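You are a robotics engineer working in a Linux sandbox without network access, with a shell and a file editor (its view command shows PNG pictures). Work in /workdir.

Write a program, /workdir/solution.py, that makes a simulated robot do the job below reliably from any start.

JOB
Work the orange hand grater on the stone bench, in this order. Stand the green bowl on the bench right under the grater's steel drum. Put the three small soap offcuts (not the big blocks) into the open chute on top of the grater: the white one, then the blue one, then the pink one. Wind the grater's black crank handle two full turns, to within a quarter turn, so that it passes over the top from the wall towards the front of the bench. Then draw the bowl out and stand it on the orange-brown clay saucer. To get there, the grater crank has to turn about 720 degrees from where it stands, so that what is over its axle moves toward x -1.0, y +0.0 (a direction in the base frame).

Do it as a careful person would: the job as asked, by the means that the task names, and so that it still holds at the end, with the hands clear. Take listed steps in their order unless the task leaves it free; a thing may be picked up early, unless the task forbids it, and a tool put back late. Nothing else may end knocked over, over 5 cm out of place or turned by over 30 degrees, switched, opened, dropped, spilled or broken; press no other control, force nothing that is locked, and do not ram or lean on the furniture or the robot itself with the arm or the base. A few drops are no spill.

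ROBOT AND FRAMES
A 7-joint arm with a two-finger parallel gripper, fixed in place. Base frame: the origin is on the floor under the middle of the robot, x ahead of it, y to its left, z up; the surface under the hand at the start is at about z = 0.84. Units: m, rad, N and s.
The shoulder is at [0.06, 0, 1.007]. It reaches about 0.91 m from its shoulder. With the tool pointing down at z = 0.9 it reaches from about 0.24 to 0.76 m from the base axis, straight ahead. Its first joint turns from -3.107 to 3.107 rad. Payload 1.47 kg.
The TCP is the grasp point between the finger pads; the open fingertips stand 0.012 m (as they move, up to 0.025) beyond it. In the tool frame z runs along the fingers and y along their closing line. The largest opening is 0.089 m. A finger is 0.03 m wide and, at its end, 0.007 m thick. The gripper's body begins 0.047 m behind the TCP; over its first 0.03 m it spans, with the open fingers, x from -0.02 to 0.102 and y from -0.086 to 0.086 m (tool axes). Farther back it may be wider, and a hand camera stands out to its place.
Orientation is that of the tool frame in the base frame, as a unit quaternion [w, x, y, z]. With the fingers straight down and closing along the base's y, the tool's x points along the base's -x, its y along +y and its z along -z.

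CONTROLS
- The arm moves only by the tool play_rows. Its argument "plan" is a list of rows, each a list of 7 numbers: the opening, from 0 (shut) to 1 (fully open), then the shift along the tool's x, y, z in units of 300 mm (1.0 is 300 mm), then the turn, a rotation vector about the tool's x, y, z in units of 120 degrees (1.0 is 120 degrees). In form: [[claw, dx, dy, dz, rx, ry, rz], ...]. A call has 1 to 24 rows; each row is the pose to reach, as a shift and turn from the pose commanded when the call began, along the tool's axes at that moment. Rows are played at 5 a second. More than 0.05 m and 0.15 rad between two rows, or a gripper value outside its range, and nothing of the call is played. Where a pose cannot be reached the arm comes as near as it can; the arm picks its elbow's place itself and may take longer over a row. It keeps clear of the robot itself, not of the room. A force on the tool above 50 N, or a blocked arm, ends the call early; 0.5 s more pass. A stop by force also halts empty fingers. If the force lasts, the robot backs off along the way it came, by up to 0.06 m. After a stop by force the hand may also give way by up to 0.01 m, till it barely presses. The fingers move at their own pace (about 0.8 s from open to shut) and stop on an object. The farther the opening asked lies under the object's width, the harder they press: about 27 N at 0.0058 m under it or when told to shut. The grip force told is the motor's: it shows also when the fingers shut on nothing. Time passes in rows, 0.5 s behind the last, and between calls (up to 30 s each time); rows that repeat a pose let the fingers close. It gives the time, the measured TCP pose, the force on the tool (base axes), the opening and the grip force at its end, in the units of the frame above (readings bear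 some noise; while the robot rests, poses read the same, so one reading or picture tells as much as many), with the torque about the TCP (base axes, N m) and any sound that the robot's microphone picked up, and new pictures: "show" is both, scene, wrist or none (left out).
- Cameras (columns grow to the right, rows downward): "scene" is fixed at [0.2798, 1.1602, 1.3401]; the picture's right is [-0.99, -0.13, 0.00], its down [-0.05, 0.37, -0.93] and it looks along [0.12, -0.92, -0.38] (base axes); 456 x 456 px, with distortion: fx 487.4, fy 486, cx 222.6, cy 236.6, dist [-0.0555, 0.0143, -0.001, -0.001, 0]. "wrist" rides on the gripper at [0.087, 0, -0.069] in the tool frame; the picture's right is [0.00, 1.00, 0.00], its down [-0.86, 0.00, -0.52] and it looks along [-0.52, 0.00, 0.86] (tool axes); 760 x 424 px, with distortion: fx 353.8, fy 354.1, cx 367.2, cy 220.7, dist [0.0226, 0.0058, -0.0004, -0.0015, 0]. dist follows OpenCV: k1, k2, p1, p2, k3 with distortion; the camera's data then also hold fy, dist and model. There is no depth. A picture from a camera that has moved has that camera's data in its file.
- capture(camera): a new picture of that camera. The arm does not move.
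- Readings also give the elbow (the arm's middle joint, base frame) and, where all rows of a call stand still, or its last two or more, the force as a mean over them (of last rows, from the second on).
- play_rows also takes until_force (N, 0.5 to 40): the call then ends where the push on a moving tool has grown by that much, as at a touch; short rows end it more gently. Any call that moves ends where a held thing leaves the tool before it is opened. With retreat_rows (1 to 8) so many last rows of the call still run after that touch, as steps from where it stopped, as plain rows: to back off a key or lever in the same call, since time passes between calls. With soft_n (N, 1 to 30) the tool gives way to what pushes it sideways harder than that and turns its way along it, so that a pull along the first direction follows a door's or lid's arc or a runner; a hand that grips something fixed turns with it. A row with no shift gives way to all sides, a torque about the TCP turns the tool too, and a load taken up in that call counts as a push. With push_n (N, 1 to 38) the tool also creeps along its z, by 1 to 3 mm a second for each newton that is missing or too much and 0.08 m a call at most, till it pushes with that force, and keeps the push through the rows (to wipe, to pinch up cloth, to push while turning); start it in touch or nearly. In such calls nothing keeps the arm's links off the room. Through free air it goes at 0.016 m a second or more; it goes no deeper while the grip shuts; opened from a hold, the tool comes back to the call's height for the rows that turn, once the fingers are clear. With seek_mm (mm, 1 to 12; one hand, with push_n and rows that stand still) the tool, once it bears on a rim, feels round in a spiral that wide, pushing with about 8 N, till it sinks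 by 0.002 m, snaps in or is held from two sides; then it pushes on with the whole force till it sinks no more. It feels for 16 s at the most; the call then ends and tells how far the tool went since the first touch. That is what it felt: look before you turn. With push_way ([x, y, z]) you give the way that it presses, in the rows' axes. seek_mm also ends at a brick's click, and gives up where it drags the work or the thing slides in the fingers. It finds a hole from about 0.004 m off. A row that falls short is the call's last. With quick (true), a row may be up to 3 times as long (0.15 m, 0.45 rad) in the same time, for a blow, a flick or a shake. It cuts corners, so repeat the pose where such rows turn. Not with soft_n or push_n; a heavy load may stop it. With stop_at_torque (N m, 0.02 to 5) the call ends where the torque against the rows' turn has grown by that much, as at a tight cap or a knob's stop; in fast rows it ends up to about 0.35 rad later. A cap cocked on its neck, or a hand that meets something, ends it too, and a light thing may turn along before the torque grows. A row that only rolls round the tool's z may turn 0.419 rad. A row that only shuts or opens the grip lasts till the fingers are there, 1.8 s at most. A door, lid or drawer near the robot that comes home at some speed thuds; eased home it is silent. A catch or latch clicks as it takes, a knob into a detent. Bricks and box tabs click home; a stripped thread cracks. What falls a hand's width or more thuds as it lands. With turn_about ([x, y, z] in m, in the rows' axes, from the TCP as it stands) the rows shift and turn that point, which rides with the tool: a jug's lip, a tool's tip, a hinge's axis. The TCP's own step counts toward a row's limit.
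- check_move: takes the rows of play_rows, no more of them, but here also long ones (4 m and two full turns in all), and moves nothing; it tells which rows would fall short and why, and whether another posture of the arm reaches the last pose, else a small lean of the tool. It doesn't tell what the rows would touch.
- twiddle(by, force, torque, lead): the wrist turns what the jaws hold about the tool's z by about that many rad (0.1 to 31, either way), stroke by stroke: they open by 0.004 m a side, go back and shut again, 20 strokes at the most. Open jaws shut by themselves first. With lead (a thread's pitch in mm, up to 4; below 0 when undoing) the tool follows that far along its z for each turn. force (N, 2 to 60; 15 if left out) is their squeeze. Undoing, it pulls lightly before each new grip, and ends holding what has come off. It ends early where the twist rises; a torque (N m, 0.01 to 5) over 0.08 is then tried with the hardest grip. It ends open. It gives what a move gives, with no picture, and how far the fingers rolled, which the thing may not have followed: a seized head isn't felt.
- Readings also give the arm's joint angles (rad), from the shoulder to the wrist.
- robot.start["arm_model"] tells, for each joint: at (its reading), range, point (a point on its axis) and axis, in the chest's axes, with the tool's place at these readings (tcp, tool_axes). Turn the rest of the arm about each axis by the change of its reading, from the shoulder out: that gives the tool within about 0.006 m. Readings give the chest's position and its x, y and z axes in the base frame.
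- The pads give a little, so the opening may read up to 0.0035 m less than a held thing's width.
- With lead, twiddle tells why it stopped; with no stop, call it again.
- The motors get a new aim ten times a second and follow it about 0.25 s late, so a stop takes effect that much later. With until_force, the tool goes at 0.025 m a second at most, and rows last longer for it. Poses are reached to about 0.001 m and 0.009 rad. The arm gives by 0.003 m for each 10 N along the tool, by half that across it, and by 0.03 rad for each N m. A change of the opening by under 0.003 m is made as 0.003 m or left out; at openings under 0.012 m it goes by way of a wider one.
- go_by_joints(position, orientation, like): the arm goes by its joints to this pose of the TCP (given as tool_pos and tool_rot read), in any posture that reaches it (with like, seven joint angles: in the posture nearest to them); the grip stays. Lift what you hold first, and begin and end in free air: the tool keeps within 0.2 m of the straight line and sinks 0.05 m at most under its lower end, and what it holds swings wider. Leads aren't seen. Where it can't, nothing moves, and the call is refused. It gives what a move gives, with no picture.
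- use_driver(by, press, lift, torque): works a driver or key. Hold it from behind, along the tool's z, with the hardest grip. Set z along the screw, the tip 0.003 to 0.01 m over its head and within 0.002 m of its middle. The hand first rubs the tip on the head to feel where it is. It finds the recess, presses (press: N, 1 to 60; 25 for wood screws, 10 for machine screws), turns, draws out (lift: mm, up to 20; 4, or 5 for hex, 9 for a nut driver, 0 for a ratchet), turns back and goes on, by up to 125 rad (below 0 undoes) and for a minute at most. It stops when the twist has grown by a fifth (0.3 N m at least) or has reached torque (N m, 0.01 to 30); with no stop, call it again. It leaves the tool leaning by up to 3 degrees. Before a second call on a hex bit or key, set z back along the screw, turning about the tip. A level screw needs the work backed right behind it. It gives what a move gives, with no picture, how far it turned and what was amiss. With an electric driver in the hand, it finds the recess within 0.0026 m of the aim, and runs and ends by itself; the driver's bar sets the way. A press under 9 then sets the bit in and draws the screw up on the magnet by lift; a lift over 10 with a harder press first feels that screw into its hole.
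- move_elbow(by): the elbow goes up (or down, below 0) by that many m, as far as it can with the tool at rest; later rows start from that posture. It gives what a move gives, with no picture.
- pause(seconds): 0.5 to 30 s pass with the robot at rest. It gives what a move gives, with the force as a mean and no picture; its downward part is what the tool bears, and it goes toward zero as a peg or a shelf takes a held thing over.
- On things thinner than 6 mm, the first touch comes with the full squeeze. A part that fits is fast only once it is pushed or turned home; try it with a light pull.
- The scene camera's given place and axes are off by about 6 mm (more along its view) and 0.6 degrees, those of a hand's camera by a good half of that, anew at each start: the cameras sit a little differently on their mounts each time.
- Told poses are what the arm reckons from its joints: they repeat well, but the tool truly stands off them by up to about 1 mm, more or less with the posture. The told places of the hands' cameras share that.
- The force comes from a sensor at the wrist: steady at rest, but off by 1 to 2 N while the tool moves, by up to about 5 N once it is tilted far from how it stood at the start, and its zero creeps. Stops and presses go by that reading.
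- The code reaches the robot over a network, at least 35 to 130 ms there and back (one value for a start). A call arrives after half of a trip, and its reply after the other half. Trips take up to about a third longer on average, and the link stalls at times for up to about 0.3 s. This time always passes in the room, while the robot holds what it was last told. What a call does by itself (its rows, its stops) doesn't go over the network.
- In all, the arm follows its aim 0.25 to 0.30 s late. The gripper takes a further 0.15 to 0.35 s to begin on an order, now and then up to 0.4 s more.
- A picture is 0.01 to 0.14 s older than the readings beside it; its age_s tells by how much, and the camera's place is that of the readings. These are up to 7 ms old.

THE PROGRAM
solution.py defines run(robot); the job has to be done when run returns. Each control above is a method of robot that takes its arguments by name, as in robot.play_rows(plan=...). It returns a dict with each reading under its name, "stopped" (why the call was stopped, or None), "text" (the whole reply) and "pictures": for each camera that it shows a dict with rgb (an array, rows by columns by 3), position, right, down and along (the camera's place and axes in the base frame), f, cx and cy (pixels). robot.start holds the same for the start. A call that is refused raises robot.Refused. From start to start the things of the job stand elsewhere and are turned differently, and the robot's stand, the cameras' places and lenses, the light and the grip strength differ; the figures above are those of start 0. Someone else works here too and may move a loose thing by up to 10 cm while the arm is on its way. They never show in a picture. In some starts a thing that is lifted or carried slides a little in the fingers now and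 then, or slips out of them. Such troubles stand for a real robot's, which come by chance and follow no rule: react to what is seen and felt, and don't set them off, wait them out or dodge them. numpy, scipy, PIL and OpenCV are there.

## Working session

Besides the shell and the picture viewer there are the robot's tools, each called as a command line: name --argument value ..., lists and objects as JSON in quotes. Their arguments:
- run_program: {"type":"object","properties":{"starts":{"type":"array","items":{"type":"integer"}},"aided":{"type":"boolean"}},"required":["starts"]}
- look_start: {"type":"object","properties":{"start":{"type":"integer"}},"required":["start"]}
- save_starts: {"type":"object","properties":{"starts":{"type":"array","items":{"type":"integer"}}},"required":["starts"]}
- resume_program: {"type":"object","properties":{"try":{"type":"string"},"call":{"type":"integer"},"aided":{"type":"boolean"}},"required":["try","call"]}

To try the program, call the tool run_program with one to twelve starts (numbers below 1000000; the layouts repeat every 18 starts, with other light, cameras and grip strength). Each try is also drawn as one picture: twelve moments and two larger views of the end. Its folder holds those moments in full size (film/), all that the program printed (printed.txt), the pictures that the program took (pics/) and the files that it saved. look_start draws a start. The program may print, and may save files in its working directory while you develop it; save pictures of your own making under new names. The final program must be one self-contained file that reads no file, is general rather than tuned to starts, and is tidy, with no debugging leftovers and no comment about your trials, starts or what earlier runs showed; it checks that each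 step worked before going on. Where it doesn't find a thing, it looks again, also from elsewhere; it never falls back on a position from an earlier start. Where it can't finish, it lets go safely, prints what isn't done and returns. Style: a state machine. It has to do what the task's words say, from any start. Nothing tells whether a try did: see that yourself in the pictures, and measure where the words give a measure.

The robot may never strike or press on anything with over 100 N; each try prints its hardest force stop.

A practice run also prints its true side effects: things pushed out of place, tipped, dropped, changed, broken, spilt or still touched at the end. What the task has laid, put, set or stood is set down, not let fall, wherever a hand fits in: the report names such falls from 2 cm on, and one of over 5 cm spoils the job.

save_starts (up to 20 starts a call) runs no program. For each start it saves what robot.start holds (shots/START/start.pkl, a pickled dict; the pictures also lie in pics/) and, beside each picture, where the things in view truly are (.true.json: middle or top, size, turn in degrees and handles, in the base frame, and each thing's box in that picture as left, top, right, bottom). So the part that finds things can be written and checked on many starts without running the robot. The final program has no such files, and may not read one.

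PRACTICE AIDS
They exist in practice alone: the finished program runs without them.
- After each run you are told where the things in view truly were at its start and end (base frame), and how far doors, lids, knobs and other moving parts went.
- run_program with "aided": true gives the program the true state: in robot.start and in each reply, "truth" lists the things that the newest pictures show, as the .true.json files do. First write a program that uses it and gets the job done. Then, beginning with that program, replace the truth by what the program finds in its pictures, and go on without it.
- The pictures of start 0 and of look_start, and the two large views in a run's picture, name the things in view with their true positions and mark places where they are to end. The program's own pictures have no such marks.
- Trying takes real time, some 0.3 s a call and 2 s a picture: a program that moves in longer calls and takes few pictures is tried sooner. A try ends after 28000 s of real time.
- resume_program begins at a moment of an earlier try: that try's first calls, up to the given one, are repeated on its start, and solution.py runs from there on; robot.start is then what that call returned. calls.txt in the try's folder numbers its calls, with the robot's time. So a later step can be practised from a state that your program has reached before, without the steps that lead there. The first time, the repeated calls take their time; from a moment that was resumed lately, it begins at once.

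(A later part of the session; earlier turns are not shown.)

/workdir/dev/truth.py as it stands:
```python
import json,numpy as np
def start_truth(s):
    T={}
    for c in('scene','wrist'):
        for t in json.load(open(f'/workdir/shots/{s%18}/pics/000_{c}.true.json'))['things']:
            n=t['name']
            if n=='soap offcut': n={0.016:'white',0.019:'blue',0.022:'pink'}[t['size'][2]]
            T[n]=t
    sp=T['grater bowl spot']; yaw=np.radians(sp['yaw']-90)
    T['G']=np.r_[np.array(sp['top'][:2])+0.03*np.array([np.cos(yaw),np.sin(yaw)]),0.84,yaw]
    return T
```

```bash
cd /workdir; cat src/6_job.py dev/tail.py dev/off.py dev/build.sh
```

```text
# ---------------------------------------------------------------------------- the job

class Job:
    """The state machine. Each state does one step, checks it and returns the next state; after
    a trouble the hand gets clear and the same state runs again."""

    MOST_TROUBLES = 6
    STROKE = rad(36)
    CHUTE_PITCHES = (22, 27, 32, 37)

    def __init__(self, robot):
        self.robot = robot
        self.hands = Hands(robot)
        self.arm, self.room, self.eyes = self.hands.arm, self.hands.room, self.hands.eyes
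        self.in_chute = []
        self.crank_goal = None
        self.to_do = ["the bowl under the drum", *(f"the {name} into the chute" for name in OFFCUTS),
                      "two turns of the crank", "the bowl onto the saucer"]

    def run(self):
        state, troubles = self.find_grater, 0
        while state:
            try:
                if troubles:
                    self.hands.get_clear()
                state, troubles = state(), 0
            except (Trouble, self.robot.Refused) as trouble:
                print(f"{state.__name__}: {trouble}")
                troubles += 1
                if troubles > self.MOST_TROUBLES:
                    state, troubles = None if state == self.give_up else self.give_up, 0
        print("Not done: " + "; ".join(self.to_do) if self.to_do else "The job is done.")

    def tick(self, step):
        if step in self.to_do:
            self.to_do.remove(step)

    def find_grater(self):
        shoulder = self.arm.kinematics.shoulder
        self.room.grater = None
        scene = self.eyes.scene_view()
        guess = spot_grater([scene, self.eyes.hand_view()], shoulder)
        for azimuth in (self.arm.kinematics.azimuth(guess.origin), *rad([0, -45, -90, 45, 90])):
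            target = np.r_[shoulder[:2], BENCH_Z + CHUTE_TOP] + 0.62 * heading(azimuth)
            if not self.hands.reach(viewing_pose(target, 0.42, azimuth, rad(42))):
                continue
            views = [self.eyes.hand_view()]
            for evidence in (views + [scene], views):
                grater, _ = measure_grater(views, spot_grater(evidence, shoulder))
                if grater.score > 0.6:
                    self.room.grater = grater
                    return self.inspect_grater
        raise Trouble("the grater can't be seen")

    def inspect_grater(self):
        views = [self.hands.look_from(0, 0, CHUTE_TOP, *sight)
                 for sight in ((0.38, 0, 38), (0.27, 50, 22), (0.23, 0, 8), (0.27, -40, 25))]
        views = [view for view in views if view]
        if len(views) < 2:
            raise Trouble("the chute can't be seen from enough sides")
        grater, mount = measure_grater(views, self.room.grater)
        if grater.score < 0.45:
            raise Trouble("the chute's outline doesn't fit")
        self.room.grater, self.eyes.mount = grater, mount
        self.read_crank(views)
        self.crank_goal = self.room.crank_angle + 4 * np.pi
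        for view in views:
            self.eyes.scan(view, KINDS)
        return self.survey

    def survey(self):
        self.hands.survey(["bowl", "saucer", *OFFCUTS], least=3)
        return self.make_room

    def make_room(self):
        """Moves offcuts that lie where the bowl goes, or that it would shut in."""
        bowl = Thing(self.room.spot(), 0.0, KINDS["bowl"][1])
        for name in OFFCUTS[len(self.in_chute):]:
            offcut = self.hands.locate(name)
            if offcut.distance_to(bowl.origin) < 0.105 or not self.hands.choose(
                    offcut.origin, offcut.shape, self.chute_grasps(name)(offcut),
                    self.room.obstacles([name, "bowl"], [bowl])):
                self.shift_offcut(name)
        return self.place_bowl

    def shift_offcut(self, name):
        try:
            self.hands.pick(name, lambda offcut: bar_grasps(offcut, 0.02, for_chute=False))
        except OutOfReach:
            if self.hands.locate("bowl").distance_to(self.room.things[name].origin) > 0.2:
                raise
            self.pick_bowl()
            self.hands.put_aside()
            raise
        self.hands.put_aside()

    def pick_bowl(self):
        self.hands.pick("bowl", lambda bowl: rim_grasps(self.room.grater))

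    def bowl_is_placed(self, tolerance):
        bowl = self.hands.sight("bowl")
        if bowl is None:
            self.hands.look_from(SPOUT_U, 0, 0.04, 0.33, 0, 45)
            bowl = self.hands.sight("bowl") or self.hands.locate("bowl")
        return bowl.distance_to(self.room.spot()) < tolerance

    def place_bowl(self):
        self.pick_bowl()
        visit = self.hands.visit_for(self.room.spot())
        if visit is None:
            raise Trouble("there is no room for the bowl under the drum")
        self.hands.travel(visit.door[-1])
        self.hands.set_down(visit)
        if not self.bowl_is_placed(0.01):
            raise Trouble("the bowl isn't right under the drum")
        self.tick("the bowl under the drum")
        return self.feed if len(self.in_chute) < len(OFFCUTS) else self.check_grater

    @staticmethod
    def chute_grasps(name):
        """The last offcut is held high, so that the fingers stay above its neighbours."""
        depth = 0.013 if name == OFFCUTS[-1] else 0.016
        return lambda offcut: bar_grasps(offcut, depth, for_chute=True)

    def feed(self):
        """The first two offcuts go against the chute's side walls, the last one between them."""
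        name, side = OFFCUTS[len(self.in_chute)], (1, -1, 0)[len(self.in_chute)]
        try:
            self.hands.pick(name, self.chute_grasps(name))
        except OutOfReach:
            return self.make_room
        shape = self.hands.shape
        pitch = self.drop_in_chute(0.015 * side)
        if side:
            self.push_to_wall(shape, side, pitch)
        self.arm.go(backed(self.arm.pose, 0.06))
        self.hands.set_opening(FULL_OPENING)
        self.eyes.hand_view()
        self.in_chute.append(shape)
        self.tick(f"the {name} into the chute")
        return self.feed if len(self.in_chute) < len(OFFCUTS) else self.check_grater

    def drop_in_chute(self, v):
        """Lays the held offcut on the drum and lifts the hand out; returns the hand's pitch."""
        hands, grater, grasp = self.hands, self.room.grater, self.hands.grasp

        def pose_at(v, h, pitch):
            return self.room.unwound(
                pose_with(grasp.foot(), grater.to_base((0, v, h)), grater.yaw, pitch))

        # The way in leads from a side, so that an offcut that slips misses the bowl.
        flank = np.copysign(0.13, grater.to_local(self.arm.pose[:3])[1])
        over = CHUTE_TOP + 0.02
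        obstacles = self.room.obstacles()
        for side, pitch in itertools.product((flank, -flank), rad(self.CHUTE_PITCHES)):
            gate, above = pose_at(side, over, pitch), pose_at(v, over, pitch)
            gap, _, joints = hands.plan(gate, obstacles, grasp.width)
            way = between(gate, [above, pose_at(0.05, over, pitch), pose_at(-0.05, over, pitch)])
            if min(gap, self.room.hand_room(way, grasp.width, obstacles),
                   self.room.arm_room(joints, way, obstacles)[0]) > 0.008:
                break
        else:
            raise Trouble("the chute is out of reach")
        hands.travel(gate)
        self.arm.go(above, step=0.02)
        hands.check_hold()

        floor = DRUM_TOP - 0.004
        if len(self.in_chute) == 2:
            floor = DRUM_TOP + max(shape.height for shape in self.in_chute) + 0.002 \
                - grasp.offset[2]
        for shift in (0, 0.003, -0.003):
            self.arm.go(pose_at(v + shift, over - 0.008, pitch), step=0.004, until_force=hands.TOUCH)
            short = hands.lower(pose_at(v + shift, floor, pitch))
            hands.check_hold()
            if floor + short < DRUM_TOP + 0.0155:
                break
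            self.arm.go(pose_at(v + shift, over - 0.008, pitch))
        else:
            self.arm.go(above)
            raise Trouble(f"the {hands.name} doesn't go into the chute")
        hands.let_go(grasp.width + 0.006)
        self.arm.go(raised(self.arm.pose, over + 0.005 - floor - short), step=0.01)
        return pitch

    def push_to_wall(self, shape, side, pitch):
        """Slides the offcut along the drum with one finger; the other passes outside the wall."""
        grater, width = self.room.grater, 2 * shape.half[1]

        def pad_at(v, h):
            corner = (-FINGER_HALF_WIDTH, side * FULL_OPENING / 2, fingertip(FULL_OPENING))
            return self.room.unwound(
                pose_with(corner, grater.to_base((-0.008, side * v, h)), grater.yaw, pitch))

        start, end = 0.015 - width / 2 - 0.006, CHUTE_INNER[1] - width
        low = DRUM_TOP + shape.height - 0.011
        self.hands.set_opening(FULL_OPENING)
        self.arm.go(pad_at(start, CHUTE_TOP + 0.008))
        if self.hands.lower(pad_at(start, low)) < 0.004:
            self.arm.move(pad_at(end + 0.004, low), step=0.0015, until_force=self.hands.TOUCH)
            self.arm.go(shifted(self.arm.pose, -side * 0.003 * heading(grater.yaw + np.pi / 2)))
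        self.arm.go(raised(self.arm.pose, 0.04), step=0.015)

    def check_grater(self):
        """Before winding: the bowl still stands under the drum."""
        self.hands.look_from(SPOUT_U, 0, 0.04, 0.33, 0, 45)
        return self.wind if self.bowl_is_placed(0.015) else self.place_bowl

    def read_crank(self, views):
        angle = measure_crank([view for view in views if view], self.room) if any(views) else None
        if angle is None:
            raise Trouble("the crank's handle can't be seen")
        self.room.crank_angle += wrap(angle - self.room.crank_angle)

    def look_at_crank(self):
        self.read_crank([self.hands.look_from(0, -0.1, AXLE_H, *sight)
                         for sight in ((0.32, 0, 12), (0.33, 20, 45))])

    def crank_pose(self, angle, v, lean):
        """The hand leans away from the hub, with its closing line across the handle."""
        return self.room.unwound(pose_with((0, 0, 0.004), self.room.on_handle(angle, v),
                                           self.room.grater.yaw - np.pi / 2, rad(-20), lean))

    def plan_stroke(self, angle, turn, joints):
        """The poses of one stroke, in which the hand turns along with the crank."""
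        obstacles = self.room.obstacles(["handle"])
        strokes = []
        for v, lean in itertools.product((-0.115, -0.125), (17, 8, 26)):
            poses = [self.crank_pose(angle + step, v, rad(lean) + step)
                     for step in np.linspace(0, turn, 7)]
            room = min(self.room.hand_room(poses, HANDLE_WIDTH + 0.012, obstacles),
                       self.room.arm_room(joints, between(self.arm.pose, poses), obstacles)[0])
            strokes.append((min(room, 0.012) - 1e-4 * abs(lean - 17), poses))
        room, poses = max(strokes, key=lambda stroke: stroke[0])
        if room < 0:
            raise Trouble("there is no room for the hand at the crank")
        return poses

    def wind(self):
        """Turns the crank stroke by stroke, letting the handle go between them."""
        self.look_at_crank()
        if abs(self.crank_goal - self.room.crank_angle) < rad(12):
            self.tick("two turns of the crank")
            return self.serve
        self.hands.set_opening(HANDLE_WIDTH + 0.024)
        self.hands.travel(backed(self.crank_pose(self.room.crank_angle, -0.115, rad(17)), 0.07))
        angles = np.linspace(self.room.crank_angle, self.crank_goal, 1 + int(np.ceil(
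            abs(self.crank_goal - self.room.crank_angle) / self.STROKE - 0.1)))
        for count, (angle, following) in enumerate(zip(angles, angles[1:])):
            poses = self.plan_stroke(angle, following - angle, self.arm.joints)
            if count:
                self.arm.go(poses[0], pivot=np.array([0, 0, 0.004]))
            else:
                self.arm.go(poses[0], step=0.005, until_force=8)
            self.arm.grip(0.0)
            if abs(self.arm.width - HANDLE_WIDTH) > 0.005:
                raise Trouble("the fingers missed the crank's handle")
            self.arm.go(*poses[1:], loaded=True, until_force=40)
            self.room.crank_angle = following
            self.arm.grip(HANDLE_WIDTH + 0.012)
        self.arm.go(backed(self.arm.pose, 0.07), step=0.015)
        return self.wind

    def serve(self):
        hands = self.hands
        hands.locate("saucer")
        self.pick_bowl()
        for _ in range(4):
            saucer = self.room.things["saucer"]
            visit = hands.visit_for(saucer.to_base((0, 0, SAUCER_FLOOR)), without=["saucer"])
            if visit is None:
                raise Trouble("there is no room for the bowl on the saucer")
            hands.travel(visit.door[-1])
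            if self.find_saucer_under(self.arm.pose[:3] + axes(self.arm.pose) @ hands.grasp.foot()) \
                    .distance_to(saucer.origin) < 0.012:
                break
        shift = self.room.things["saucer"].origin - saucer.origin
        hands.set_down(Visit(visit.grasp, shifted(visit.pose, shift),
                             [shifted(pose, shift) for pose in visit.door]))
        return self.check_saucer

    def find_saucer_under(self, foot):
        """Finds the saucer anew while the bowl, with its foot there, may hide most of it."""
        view = self.eyes.hand_view()
        bowl = Thing(foot, 0.0, KINDS["bowl"][1])
        bowl = replace(view.fit(bowl, "green", self.room.obstacles(["bowl", "saucer"])))
        view.hide(bowl.to_base(bowl.shape.points))
        saucer = view.fit(self.room.things.pop("saucer"), "clay", self.room.obstacles(["bowl"]))
        if saucer.score < 0.45:
            saucer = view.search(saucer.shape, "clay", self.room.grater, WORK_AREA,
                                 self.room.obstacles(["bowl"]))
        if saucer.score < 0.45:
            raise Trouble("the saucer isn't where it was seen")
        self.room.things["saucer"] = saucer
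        return saucer

    def check_saucer(self):
        bowl = self.hands.sight("bowl") or self.hands.locate("bowl")
        if self.find_saucer_under(bowl.origin).distance_to(bowl.origin) > 0.012:
            return self.serve
        self.tick("the bowl onto the saucer")
        return self.withdraw

    def withdraw(self):
        self.arm.go(raised(self.arm.pose, 0.08))
        return None

    def give_up(self):
        """Leaves nothing in the hand."""
        self.hands.get_clear()
        return None


def run(robot):
    Job(robot).run()


# ---- dev logging (not part of the final program)
import time as _time
_log = open('log.txt', 'w')
def L(*a):
    print(*a, file=_log, flush=True)
np.set_printoptions(precision=3, suppress=True, linewidth=200)
_J = {}
def _loc(p):
    g = _J['job'].room.grater
    if g is None: return np.round(p, 3)
    return np.r_[g.to_local(p[:3]), np.degrees([p[3] - g.yaw, p[4], p[5]]).round()] if len(p) == 6 else g.to_local(p)
def _truth(r):
    out = {}
    for t in r.get('truth', []) or []:
        n = t['name']
        if n == 'soap offcut': n = {0.016: 'white', 0.019: 'blue', 0.022: 'pink'}.get(round(min(t['size']), 3), 'x') + ' offcut'
        n = {'grating bowl': 'bowl', 'drip dish': 'saucer'}.get(n, n)
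        out[n] = t
    return out
class Spy:
    def __init__(self, robot):
        self.r = robot; self.Refused = robot.Refused; self.start = robot.start; self.n = 0; self.truth = _truth(robot.start); self.fresh = {}
    def __getattr__(self, name):
        f = getattr(self.r, name)
        def call(**k):
            r = f(**k); self.n += 1
            if name == 'capture':
                self.fresh = _truth(r); self.truth.update(self.fresh)
                L(f'#{self.n} capture', k['camera'], ' '.join(f"{n.split()[0]}{_loc(np.array(t['centre']))}t{t.get('tilt')}" for n, t in self.fresh.items() if n in KINDS), 'crank', self.fresh.get('grater crank', {}).get('now'))
            elif name != 'play_rows': L(f'#{self.n}', name, k, np.array(r.get('joint angles')), r['stopped'])
            return r
        return call
_play = Arm.play
def play(self, poses, loaded=False, **o):
    st = _play(self, poses, loaded, **o); r = self.reading
    L(f"#{self.robot.n} t{r['t']:.0f} n{len(poses)} {_loc(self.measured(poses[-1][3]))} w{r['opening']:.4f} F{np.array(r['ft_force']).round(1)} q{np.array(r['joint angles']).round(2)}", o.get('until_force', ''), (st or '')[:70], r['text'][r['text'].find('sound'):][:80].split('\n')[0] if 'sound' in r['text'] else '')
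    return st
Arm.play = play
_find = Eyes.find
def find(self, view, name, *a, **k):
    t = _find(self, view, name, *a, **k); tr = self.robot.fresh.get(name)
    if t and (name in OFFCUTS or name in ('bowl', 'saucer')):
        L('   see', name, _loc(t.origin), f'yaw {np.degrees(wrap(2*(t.yaw-self.room.grater.yaw))/2):.0f} s{t.score:.2f} h{t.shape.height}', '' if not tr else f"err {1000*t.distance_to(np.array(tr['centre'])):.1f}")
    return t
Eyes.find = find
def _wrap(cls, name):
    f = getattr(cls, name)
    def g(self, *a, **k):
        L('==', name, *[x for x in a if isinstance(x, (str, float, int))]); t = _time.time()
        try: r = f(self, *a, **k)
        except Exception as e:
            L('!!', name, repr(e)); raise
        if isinstance(r, Visit): L('   visit', _loc(r.pose), 'open', round(r.grasp.opening, 3), 'door', _loc(r.door[-1])[:3], f'{_time.time()-t:.1f}s')
        if isinstance(r, Thing): L('   ->', _loc(r.origin), round(r.score, 2))
        if name in ('read_crank',): L('   crank', np.degrees(self.room.crank_angle).round(1))
        if name in ('inspect_grater', 'find_grater') and 'grater bowl spot' in self.robot.truth:
            sp = self.robot.truth['grater bowl spot']; L('   grater err', 1000 * (self.room.grater.to_local(sp['top']) - (SPOUT_U, 0, 0)), np.degrees(wrap(self.room.grater.yaw - rad(sp['yaw'] - 90))).round(2), self.room.grater.score)
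        return r
    g.__name__ = name; setattr(cls, name, g)
for _n in list(vars(Job)):
    if _n not in ('run', 'tick', 'crank_pose', 'chute_grasps', 'plan_stroke') and not _n.startswith('_') and callable(vars(Job)[_n]): _wrap(Job, _n)
for _n in ('survey', 'choose', 'pick', 'set_down', 'put_aside', 'get_clear', 'travel'): _wrap(Hands, _n)
def run(robot):
    job = _J['job'] = Job(Spy(robot)); job.run()
import sys,pickle,glob,time; sys.path.insert(0,'/workdir/dev')
from truth import start_truth
for f in sorted(glob.glob('/workdir/src/*.py')): exec(compile(open(f).read(),f,'exec'))
np.set_printoptions(precision=3,suppress=True,linewidth=190)
def layout(s):
    d=pickle.load(open(f'/workdir/shots/{s}/start.pkl','rb')); T=start_truth(s); K=Kinematics(d); R=Room(K)
    R.grater=Place(T['G'][:3],T['G'][3])
    for n,k in (('bowl','grating bowl'),('saucer','drip dish'),('white offcut','white'),('blue offcut','blue'),('pink offcut','pink')):
        R.things[n]=Thing(np.r_[T[k]['centre'][:2],0.84],rad(T[k]['yaw']),KINDS[n][1])
    R.things['red cup']=Thing(R.grater.to_base((-0.31,-0.31,0)),0,CUP); R.things['blue cup']=Thing(R.grater.to_base((-0.29,-0.42,0)),0,CUP)
    return d,K,R
#!/bin/bash
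cd /workdir
if [ "$1" = final ]; then cat src/*.py > solution.py; else cat src/*.py dev/tail.py > solution.py; fi
python -c "import ast;ast.parse(open('solution.py').read())"
```

```bash
cd /workdir; cat src/4_vision.py; tail -40 runs/008_start0/log.txt | cut -c1-230; ls runs/008_start0; tail -30 runs/008_start0/calls.txt | cut -c1-150
```

```text
# ---------------------------------------------------------------------------- seeing

# Hue and half its range in degrees; least and most saturation.
COLOURS = {
    "orange": (25, 8, 0.6, 1.0),
    "clay": (18, 8, 0.48, 0.8),
    "pink": (11, 14, 0.18, 0.52),
    "red": (0, 9, 0.55, 1.0),
    "green": (120, 15, 0.5, 1.0),
    "lime": (88, 15, 0.3, 0.8),
    "blue": (218, 18, 0.45, 1.0),
    "white": (0, 180, 0.0, 0.17),
    "black": (0, 180, 0.0, 1.0),
}
NO_OBSTACLES = np.zeros((0, 8))


def colour_cast(rgb):
    """A camera's tint, from the nearly grey parts of a picture."""
    pixels = rgb.reshape(-1, 3).astype(np.float32)
    top = pixels.max(axis=1)
    grey = pixels[(top > 50) & (top < 240) & (pixels.min(axis=1) > 0.65 * top)]
    if not len(grey):
        return np.ones(3, np.float32)
    return np.median(grey / grey.mean(axis=1, keepdims=True), axis=0)


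def sample(image, pixels):
    return map_coordinates(image, [pixels[..., 1], pixels[..., 0]], order=1, mode="nearest")


class View:
    """A picture and its camera. `mount` is how the camera is shifted and turned off its told
    place, in its own axes."""

    def __init__(self, picture, cast, mount=np.zeros(6)):
        self.rgb = cv2.GaussianBlur(picture["rgb"].astype(np.float32), (0, 0), 0.6) / (255 * cast)
        self.hue = cv2.cvtColor(self.rgb, cv2.COLOR_RGB2HSV)[..., 0]
        self.saturation = np.ptp(self.rgb, axis=2) / (self.rgb.max(axis=2) + 0.02)
        self.told_place = np.array(picture["position"])
        self.told_axes = Rotation.from_matrix(
            np.column_stack([picture[name] for name in ("right", "down", "along")])).as_matrix()
        self.focal = np.array([picture["f"], picture.get("fy", picture["f"])])
        self.centre = np.array([picture["cx"], picture["cy"]])
        self.distortion = picture.get("dist", [0] * 5)
        self.mount = mount
        self.free = np.ones(self.hue.shape, np.uint8)
        self.features = {}

    def project(self, points):
        """Pixels of base points; those behind the camera land far outside the picture."""
        local = (points - self.told_place) @ self.told_axes - self.mount[:3]
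        local = local @ cv2.Rodrigues(self.mount[3:])[0]
        x, y = (local[..., i] / np.maximum(local[..., 2], 1e-6) for i in (0, 1))
        k1, k2, p1, p2, k3 = self.distortion
        r2 = np.minimum(x * x + y * y, 2.0)
        bend = 1 + r2 * (k1 + r2 * (k2 + r2 * k3))
        xc, yc = np.clip(x, -2, 2), np.clip(y, -2, 2)
        bent = np.stack([x * bend + 2 * p1 * xc * yc + p2 * (r2 + 2 * xc * xc),
                         y * bend + 2 * p2 * xc * yc + p1 * (r2 + 2 * yc * yc)], axis=-1)
        return np.clip(bent * self.focal + self.centre, -1e4, 1e4)

    def hide(self, points):
        """Leaves out the part of the picture that a convex body covers."""
        hull = cv2.convexHull(self.project(points).astype(np.int32))
        cv2.fillConvexPoly(self.free, hull, 0)
        cv2.polylines(self.free, [hull], True, 0, 5)

    def hide_fingers(self, pose, opening):
        for side in (-1, 1):
            corners = [(x, side * (opening / 2 + y), z) for x in (-0.015, 0.015)
                       for z, thickness in ((fingertip(opening), 0.01), (-0.005, 0.016),
                                            (-0.045, 0.03))
                       for y in (0, thickness)]
            self.hide(corners @ axes(pose).T + pose[:3])

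    def sees(self, points, obstacles=NO_OBSTACLES):
        column, row = np.moveaxis(self.project(points).round().astype(int), -1, 0)
        rows, columns = self.free.shape
        seen = (row >= 3) & (row < rows - 3) & (column >= 3) & (column < columns - 3)
        seen &= self.free[np.clip(row, 0, rows - 1), np.clip(column, 0, columns - 1)] > 0
        if len(obstacles) and len(points):
            sights = points + np.linspace(0.1, 0.95, 40)[:, None, None] ** 2 \
                * (self.told_place - points)
            seen &= gaps(obstacles, sights.reshape(-1, 3)).reshape(40, -1).min(axis=0) > 0
        return seen

    def feature(self, colour):
        """A picture in which things of this colour stand out by about 1."""
        if colour not in self.features:
            hue, spread, least, _ = COLOURS[colour]
            if colour == "white":
                feature = np.log(self.rgb.min(axis=2) + 0.05) / 0.3
            elif colour == "black":
                feature = -np.log(self.rgb.max(axis=2) + 0.1)
            else:
                off = np.abs((self.hue - hue + 180) % 360 - 180)
                feature = np.clip(1 - (off - spread) / 5, 0, 1) \
                    * np.clip(self.saturation / (least + 0.08), 0, 1)
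            self.features[colour] = feature
        return self.features[colour]

    def shows(self, points, colour):
        """Which of these points have the colour."""
        hue, spread, least, most = COLOURS[colour]
        column, row = self.project(points).round().astype(int).T
        at = np.clip(row, 0, self.hue.shape[0] - 1), np.clip(column, 0, self.hue.shape[1] - 1)
        bright = self.rgb[at].max(axis=1)
        return (np.abs((self.hue[at] - hue + 180) % 360 - 180) <= spread + 2) \
            & (self.saturation[at] >= 0.75 * least) & (self.saturation[at] <= most) \
            & (bright < 0.3 if colour == "black" else bright > 0.1)

    def outline(self, thing, count=64):
        """Points of the thing's own frame that lie on its outline, with the outward normals."""
        corners = thing.shape.points
        pixels = self.project(thing.to_base(corners))
        ring = cv2.convexHull(pixels.astype(np.float32), returnPoints=False).ravel()
        ring = np.r_[ring, ring[0]]
        sides = np.diff(pixels[ring], axis=0)
        lengths = np.linalg.norm(sides, axis=1) + 1e-9
        along = np.r_[0, np.cumsum(lengths)]
        at = (np.arange(count) + 0.5) / count * along[-1]
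        points = np.column_stack([np.interp(at, along, values) for values in corners[ring].T])
        normals = (sides / lengths[:, None])[np.searchsorted(along, at) - 1] @ [[0, -1], [1, 0]]
        return points, normals

    def edges(self, thing, colour, reach, obstacles=NO_OBSTACLES):
        """For the outline's points that are in sight: the points, their normals, the pixels of
        the colour's edge within `reach` metres, and that edge's strength."""
        points, normals = self.outline(thing)
        seen = self.sees(thing.to_base(points), obstacles)
        pixels, points, normals = self.project(thing.to_base(points))[seen], points[seen], \
            normals[seen]
        span = max(1.5, reach * self.focal[0] / np.linalg.norm(thing.origin - self.told_place))
        offsets = np.linspace(-span, span, 33)
        inside, outside = (
            sum(sample(self.feature(colour), pixels[:, None] + normals[:, None]
                       * (offsets + side * depth)[:, None]) for depth in (1, 2, 3)) / 3
            for side in (-1, 1))
        steps = inside - outside
        best = np.argmax(steps * (1 - 0.3 * (offsets / span) ** 2), axis=1)
        return points, normals, pixels + normals * offsets[best, None], \
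            steps[np.arange(len(best)), best]

    def rate(self, thing, colour, obstacles=NO_OBSTACLES):
        """From 0 to 1, how well the picture bears the thing out."""
        points, _, _, steps = self.edges(thing, colour, 0.0018, obstacles)
        middle = np.array([0, 0, thing.shape.height / 2])
        inner = thing.to_base(np.vstack([middle + share * (points - middle)
                                         for share in (0.3, 0.6, 0.85)]))
        inner = inner[self.sees(inner, obstacles)]
        if len(points) < 12 or not len(inner):
            return 0.0
        support = np.clip(steps / 0.5, 0, 1)
        weakest = np.convolve(np.r_[support, support], np.ones(10) / 10, "valid").min()
        return (0.6 * support.mean() + 0.4 * weakest) * self.shows(inner, colour).mean() ** 0.5 \
            * min(1.0, 0.45 + len(points) / 110)

    def fit(self, thing, colour, obstacles=NO_OBSTACLES, reaches=(0.014, 0.008, 0.004, 0.0025)):
        """Shifts and turns the thing until its outline lies on the colour's edges."""
        for reach in reaches:
            points, normals, found, steps = self.edges(thing, colour, reach, obstacles)
            if (steps > 0.2).sum() < 12:
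                return replace(thing, score=0.0)
            scale = np.linalg.norm(thing.origin - self.told_place) / self.focal[0]

            def moved(change):
                return replace(thing, origin=thing.origin + np.r_[change[:2], 0],
                               yaw=thing.yaw + change[2] / thing.shape.half[0])

            def misfit(change):
                pixels = self.project(moved(change).to_base(points))
                return scale * ((pixels - found) * normals).sum(axis=1)

            change, base = np.zeros(3), misfit(np.zeros(3))
            slopes = np.column_stack([(misfit(1e-4 * way) - base) / 1e-4 for way in np.eye(3)])
            for _ in range(4):
                weights = np.clip(steps / 0.5, 0, 1) ** 2 \
                    / (1 + ((base + slopes @ change) / (0.4 * reach)) ** 2)
                change = -np.linalg.solve((slopes.T * weights) @ slopes + 0.2 * np.eye(3),
                                          (slopes.T * weights) @ base)
            thing = moved(change)
        return replace(thing, score=self.rate(thing, colour, obstacles))

    def search(self, shape, colour, floor, area, obstacles=NO_OBSTACLES):
        """The best fit of a shape that stands on `floor` within an area (u, u, v, v) of it."""
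        cell = shape.half[1] / 5
        margin = 2 * shape.half[0]
        u, v = np.meshgrid(np.arange(area[0] - margin, area[1] + margin, cell),
                           np.arange(area[2] - margin, area[3] + margin, cell), indexing="ij")
        grid = floor.to_base(np.stack([u, v, np.full(u.shape, 0.7 * shape.height)], axis=-1))
        seen = self.sees(grid)
        plan = sample(self.feature(colour), self.project(grid))
        plan = cv2.GaussianBlur(np.where(seen, plan, np.quantile(plan, 0.1)), (0, 0), 0.7)
        radii = np.linspace(1.2 * shape.half[1], 1.7 * shape.half[0], 5) / cell
        surround = np.sort([
            np.min([np.roll(plan, np.round(radius * heading(angle)[:2]).astype(int), (0, 1))
                    for radius in radii], axis=0) for angle in np.arange(10) * np.pi / 5], axis=0)
        blobs = cv2.GaussianBlur(cv2.blur(plan, (5, 5)) - surround[-3:].mean(axis=0), (0, 0), 1.5)
        peaks = seen & (blobs == cv2.dilate(blobs, np.ones((9, 9)))) & (blobs > 0.1) \
            & (u > area[0]) & (u < area[1]) & (v > area[2]) & (v < area[3])
        centres = grid[peaks][np.argsort(-blobs[peaks])]
        centres = centres[self.sees(centres, obstacles)]
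        best = Thing(floor.origin, 0.0, shape, 0.0)
        for centre in centres[:10]:
            turns = [0.0] if shape.is_round else np.arange(8) * np.pi / 8
            guesses = [Thing(np.r_[centre[:2], floor.origin[2]], yaw, shape) for yaw in turns]
            guesses.sort(key=lambda thing: -np.clip(self.edges(thing, colour, cell)[3], 0, 1).sum())
            best = max(best, *(self.fit(guess, colour, obstacles) for guess in guesses[:2]),
                       key=lambda thing: thing.score)
        return best


def grater_marks():
    """Points of the grater's frame that look orange from most sides, and points that don't."""
    skin = [(0.15, 0, h) for h in (0.04, 0.08, 0.12, 0.16, 0.2)]
    skin += [(u, v, 0.005) for u in (0.085, 0.2) for v in (-0.055, 0.055)]
    skin += [(u, 0, 0.235) for u in (0.075, 0.1, 0.125, 0.15)]
    skin += [(u, v, 0.268) for u in (-0.039, 0.039) for v in np.linspace(-0.055, 0.055, 5)]
    skin += [(u, v, 0.268) for u in (-0.013, 0.013) for v in (-0.055, 0.055)]
    around = [(u, 0, h) for u in (-0.04, 0.02, 0.07) for h in (0.06, 0.11)]
    around += [(0.02, v, 0) for v in (-0.06, 0.06)] + [(0.14, v, 0) for v in (-0.13, 0.13)]
    around += [(-0.065, v, 0.25) for v in (-0.04, 0, 0.04)]
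    around += [(u, v, 0.274) for u in (-0.03, 0.03) for v in (-0.075, 0.075)]
    return np.array(skin), np.array(around)


def spot_grater(views, shoulder):
    """Roughly where the grater stands, as a Thing with a score; it faces the robot."""
    skin, around = grater_marks()

    def rate(places, yaw):
        scores = []
        for view in views:
            means = []
            for points in (skin, around):
                points = places[:, None] + points @ about_z(yaw).T
                seen = view.sees(points)
                orange = (sample(view.feature("orange"), view.project(points)) * seen).sum(axis=1)
                means.append((orange + 0.3 * (~seen).sum(axis=1)) / seen.shape[1])
            scores.append(means[0] - 0.6 * means[1])
        return np.mean(scores, axis=0)

    def best_of(x, y, yaws):
        places = np.stack([*np.meshgrid(x, y), np.full((len(y), len(x)), BENCH_Z)], -1)
        places = places.reshape(-1, 3)
        offset = places[:, :2] - shoulder[:2]
        distance = np.linalg.norm(offset, axis=1)
        best = Thing(places[0], 0.0, CHUTE, -1.0)
        for yaw in yaws:
            likely = places[(offset @ heading(yaw)[:2] > 0.6 * distance)
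                            & (distance > 0.35) & (distance < 0.85)]
            if len(likely) and (scores := rate(likely, yaw)).max() > best.score:
                best = Thing(likely[scores.argmax()], yaw, CHUTE, scores.max())
        return best

    wide, near = np.arange(-0.9, 0.95, 0.02), np.arange(-0.04, 0.041, 0.005)
    rough = best_of(wide, wide, rad(np.arange(-180, 180, 7.5)))
    return best_of(rough.origin[0] + near, rough.origin[1] + near,
                   rough.yaw + rad(np.arange(-15, 16, 2.5)))


def measure_grater(views, grater):
    """Fits the chute's outline in several hand pictures, together with the camera's mount."""
    doubt = np.array([0.05, 0.05, 0.001, 0.3, 0.0025, 0.0025, 0.004] + [rad(0.25)] * 3)
    values = np.r_[np.zeros(2), grater.origin[2] - BENCH_Z, 0, views[0].mount]

    def apply(values):
        for view in views:
            view.mount = values[4:]
        return Thing(np.r_[grater.origin[:2], BENCH_Z] + values[:3], grater.yaw + values[3], CHUTE)

    def misfit(values):
        chute = apply(values)
        pixels = np.concatenate([
            ((view.project(chute.to_base(points)) - found) * normals).sum(axis=1)[steps > 0.5]
            for view, (points, normals, found, steps) in zip(views, edges)])
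        return np.r_[0.5 * np.sign(pixels) * np.sqrt(np.log1p((pixels / blur) ** 2)) * blur,
                     values / doubt]

    for reach, blur in ((0.03, 10), (0.016, 6), (0.008, 3), (0.004, 1.5), (0.003, 1)):
        edges = [view.edges(apply(values), "orange", reach) for view in views]
        if sum((steps > 0.5).sum() for *_, steps in edges) < 20:
            return replace(grater, score=0.0), values[4:]
        values = least_squares(misfit, values, x_scale=doubt, max_nfev=20).x
    chute = apply(values)
    steps = np.concatenate([view.edges(chute, "orange", 0.0015)[3] for view in views])
    return replace(chute, score=(steps > 0.5).sum() / (64 * len(views))), values[4:]


def measure_crank(views, room):
    """The crank's angle, or None where the pictures don't show its handle."""
    obstacles = room.obstacles(without=["handle"])

    def rate(angle):
        points = np.array([room.on_handle(angle, v) for v in np.linspace(-0.14, -0.095, 6)])
        return np.mean([view.sees(points, obstacles) & view.shows(points, "black")
                        for view in views])

    def sharpness(angle):
        return sum(np.clip(view.edges(room.handle(angle), "black", 0.002, obstacles)[3], 0, 1).sum()
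                   for view in views)

    angles = rad(np.arange(-180, 180, 3))
    shares = np.array([rate(angle) for angle in angles])
    if shares.max() < 0.3:
        return None
    angle = max(angles[shares >= 0.8 * shares.max()], key=sharpness)
    return max(angle + rad(np.arange(-3, 3.1, 1)), key=sharpness)


class Eyes:
    """Takes the pictures and keeps the room's list of things up to date."""

    SURE = 0.68

    def __init__(self, robot, arm, room):
        self.robot, self.arm, self.room = robot, arm, room
        self.casts = {camera: colour_cast(picture["rgb"])
                      for camera, picture in robot.start["pictures"].items()}
        self.mount = np.zeros(6)
        self.tumbled = set()

    def scene_view(self):
        return View(self.robot.capture(camera="scene")["pictures"]["scene"], self.casts["scene"])

    def hand_view(self):
        picture = self.robot.capture(camera="wrist")["pictures"]["wrist"]
        view = View(picture, self.casts["wrist"], self.mount)
        view.hide_fingers(self.arm.pose, self.arm.width)
        return view

    def find(self, view, name, height=0.0, extra=()):
        """The thing as this view shows it, standing so high over the bench; or None."""
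        colour, shape = KINDS[name]
        shapes = [shape]
        if name in OFFCUTS and name in self.tumbled:
            shapes += [bar_shape(OFFCUT_LENGTH, shape.height, OFFCUT_WIDTH),
                       bar_shape(OFFCUT_WIDTH, shape.height, OFFCUT_LENGTH)]
        floor, obstacles = self.room.grater.at_height(height), self.room.obstacles([name], extra)
        thing = max((view.search(shape, colour, floor, WORK_AREA, obstacles) for shape in shapes),
                    key=lambda thing: thing.score)
        return thing if thing.score >= (0.5 if "cup" in name else self.SURE) else None

    def scan(self, view, names):
        """Notes what the view shows of these things, unless they were seen much better."""
        for name in names:
            thing, known = self.find(view, name), self.room.things.get(name)
            if thing and (known is None or thing.score > known.score - 0.15):
                self.room.things[name] = thing
#131 capture wrist bowl[-0.03   0.001  0.03 ]t0 white[0.008 0.037 0.255]t9 blue[ 0.009 -0.035  0.256]t9 pink[0.    0.001 0.259]t9 saucer[-0.267  0.367  0.007]t0 crank -0.1
== read_crank
   crank 0.0
#132 t256 n2 [-0.175 -0.164  0.333 20.    76.     0.   ] w0.0496 F[0.4 0.2 1.8] q[ 0.39 -1.04 -0.28  2.83  0.84  0.04 -1.09]   
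== travel
!! travel Trouble('there is no clear way')
!! wind Trouble('there is no clear way')
== get_clear
#133 t261 n17 [-0.249 -0.19   0.351 20.    76.     0.   ] w0.0496 F[0.2 0.2 1.3] q[ 0.02 -1.37 -0.22  2.89  0.7   0.47 -0.95] 12.0  
== wind
== look_at_crank
#134 t263 n8 [-0.082 -0.1    0.403 -0.    43.    -0.   ] w0.0496 F[0.9 0.5 1.5] q[-0.49 -0.51  0.5   2.    0.26  0.86 -0.04]   
#135 t264 n2 [-0.082 -0.1    0.403  0.    43.    -0.   ] w0.0883 F[0.5 0.3 1.4] q[-0.49 -0.51  0.5   2.    0.26  0.85 -0.04]   
#136 capture wrist bowl[-0.03   0.001  0.03 ]t0 white[0.008 0.037 0.255]t9 blue[ 0.009 -0.035  0.256]t9 pink[0.    0.001 0.259]t9 saucer[-0.267  0.367  0.007]t0 crank -0.1
#137 t267 n8 [-0.176 -0.164  0.332 20.    76.     0.   ] w0.0883 F[0.5 0.  1.5] q[ 0.41 -1.05 -0.3   2.84  0.76  0.02 -1.03]   
#138 capture wrist bowl[-0.03   0.001  0.03 ]t0 white[0.008 0.037 0.255]t9 blue[ 0.009 -0.035  0.256]t9 pink[0.    0.001 0.259]t9 saucer[-0.267  0.367  0.007]t0 crank -0.1
== read_crank
   crank 0.0
#139 t269 n2 [-0.175 -0.164  0.332 20.    76.    -0.   ] w0.0496 F[0.4 0.1 1.4] q[ 0.4  -1.05 -0.29  2.84  0.76  0.02 -1.03]   
== travel
!! travel Trouble('there is no clear way')
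!! wind Trouble('there is no clear way')
== get_clear
#140 t273 n16 [-0.249 -0.19   0.351 20.    76.    -0.   ] w0.0496 F[0.4 0.3 1.5] q[ 0.03 -1.38 -0.22  2.9   0.67  0.46 -0.92] 12.0  
== wind
== look_at_crank
#141 t275 n8 [-0.083 -0.1    0.403  0.    43.     0.   ] w0.0496 F[ 0.5 -0.1  1.1] q[-0.5  -0.52  0.5   2.    0.28  0.85 -0.06]   
#142 t277 n2 [-0.083 -0.099  0.402  0.    43.     0.   ] w0.0883 F[0.5 0.5 1.7] q[-0.5  -0.52  0.5   2.    0.28  0.85 -0.06]   
#143 capture wrist bowl[-0.03   0.001  0.03 ]t0 white[0.008 0.037 0.255]t9 blue[ 0.009 -0.035  0.256]t9 pink[0.    0.001 0.259]t9 saucer[-0.267  0.367  0.007]t0 crank -0.1
#144 t279 n8 [-0.176 -0.164  0.333 20.    76.     0.   ] w0.0883 F[0.2 0.2 1.4] q[ 0.39 -1.05 -0.28  2.83  0.79  0.05 -1.05]   
#145 capture wrist bowl[-0.03   0.001  0.03 ]t0 white[0.008 0.037 0.255]t9 blue[ 0.009 -0.035  0.256]t9 pink[0.    0.001 0.259]t9 saucer[-0.267  0.367  0.007]t0 crank -0.1
== read_crank
   crank 0.0
#146 t281 n2 [-0.176 -0.164  0.333 20.    76.     0.   ] w0.0496 F[0.5 0.4 1.8] q[ 0.38 -1.05 -0.27  2.83  0.79  0.05 -1.04]   
== travel
!! travel Trouble('there is no clear way')
!! wind Trouble('there is no clear way')
== give_up
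== get_clear
#147 t285 n17 [-0.25  -0.191  0.353 20.    76.     0.   ] w0.0496 F[ 0.4 -0.1  1.6] q[ 0.02 -1.38 -0.22  2.89  0.66  0.47 -0.92] 12.0  
calls.txt
film
film.png
log.txt
pics
printed.txt
solution.py
118 232.1 s play_rows
119 235.9 s play_rows
120 238.3 s play_rows
121 240.0 s play_rows
122 240.1 s capture
123 242.4 s play_rows
124 242.5 s capture
125 244.4 s play_rows
126 248.2 s play_rows
127 250.5 s play_rows
128 252.1 s play_rows
129 252.2 s capture
130 254.5 s play_rows
131 254.6 s capture
132 256.5 s play_rows
133 260.6 s play_rows
134 262.8 s play_rows
135 264.5 s play_rows
136 264.6 s capture
137 266.9 s play_rows
138 267.0 s capture
139 268.9 s play_rows
140 272.8 s play_rows
141 275.0 s play_rows
142 276.7 s play_rows
143 276.8 s capture
144 279.1 s play_rows
145 279.2 s capture
146 281.1 s play_rows
147 285.1 s play_rows
```

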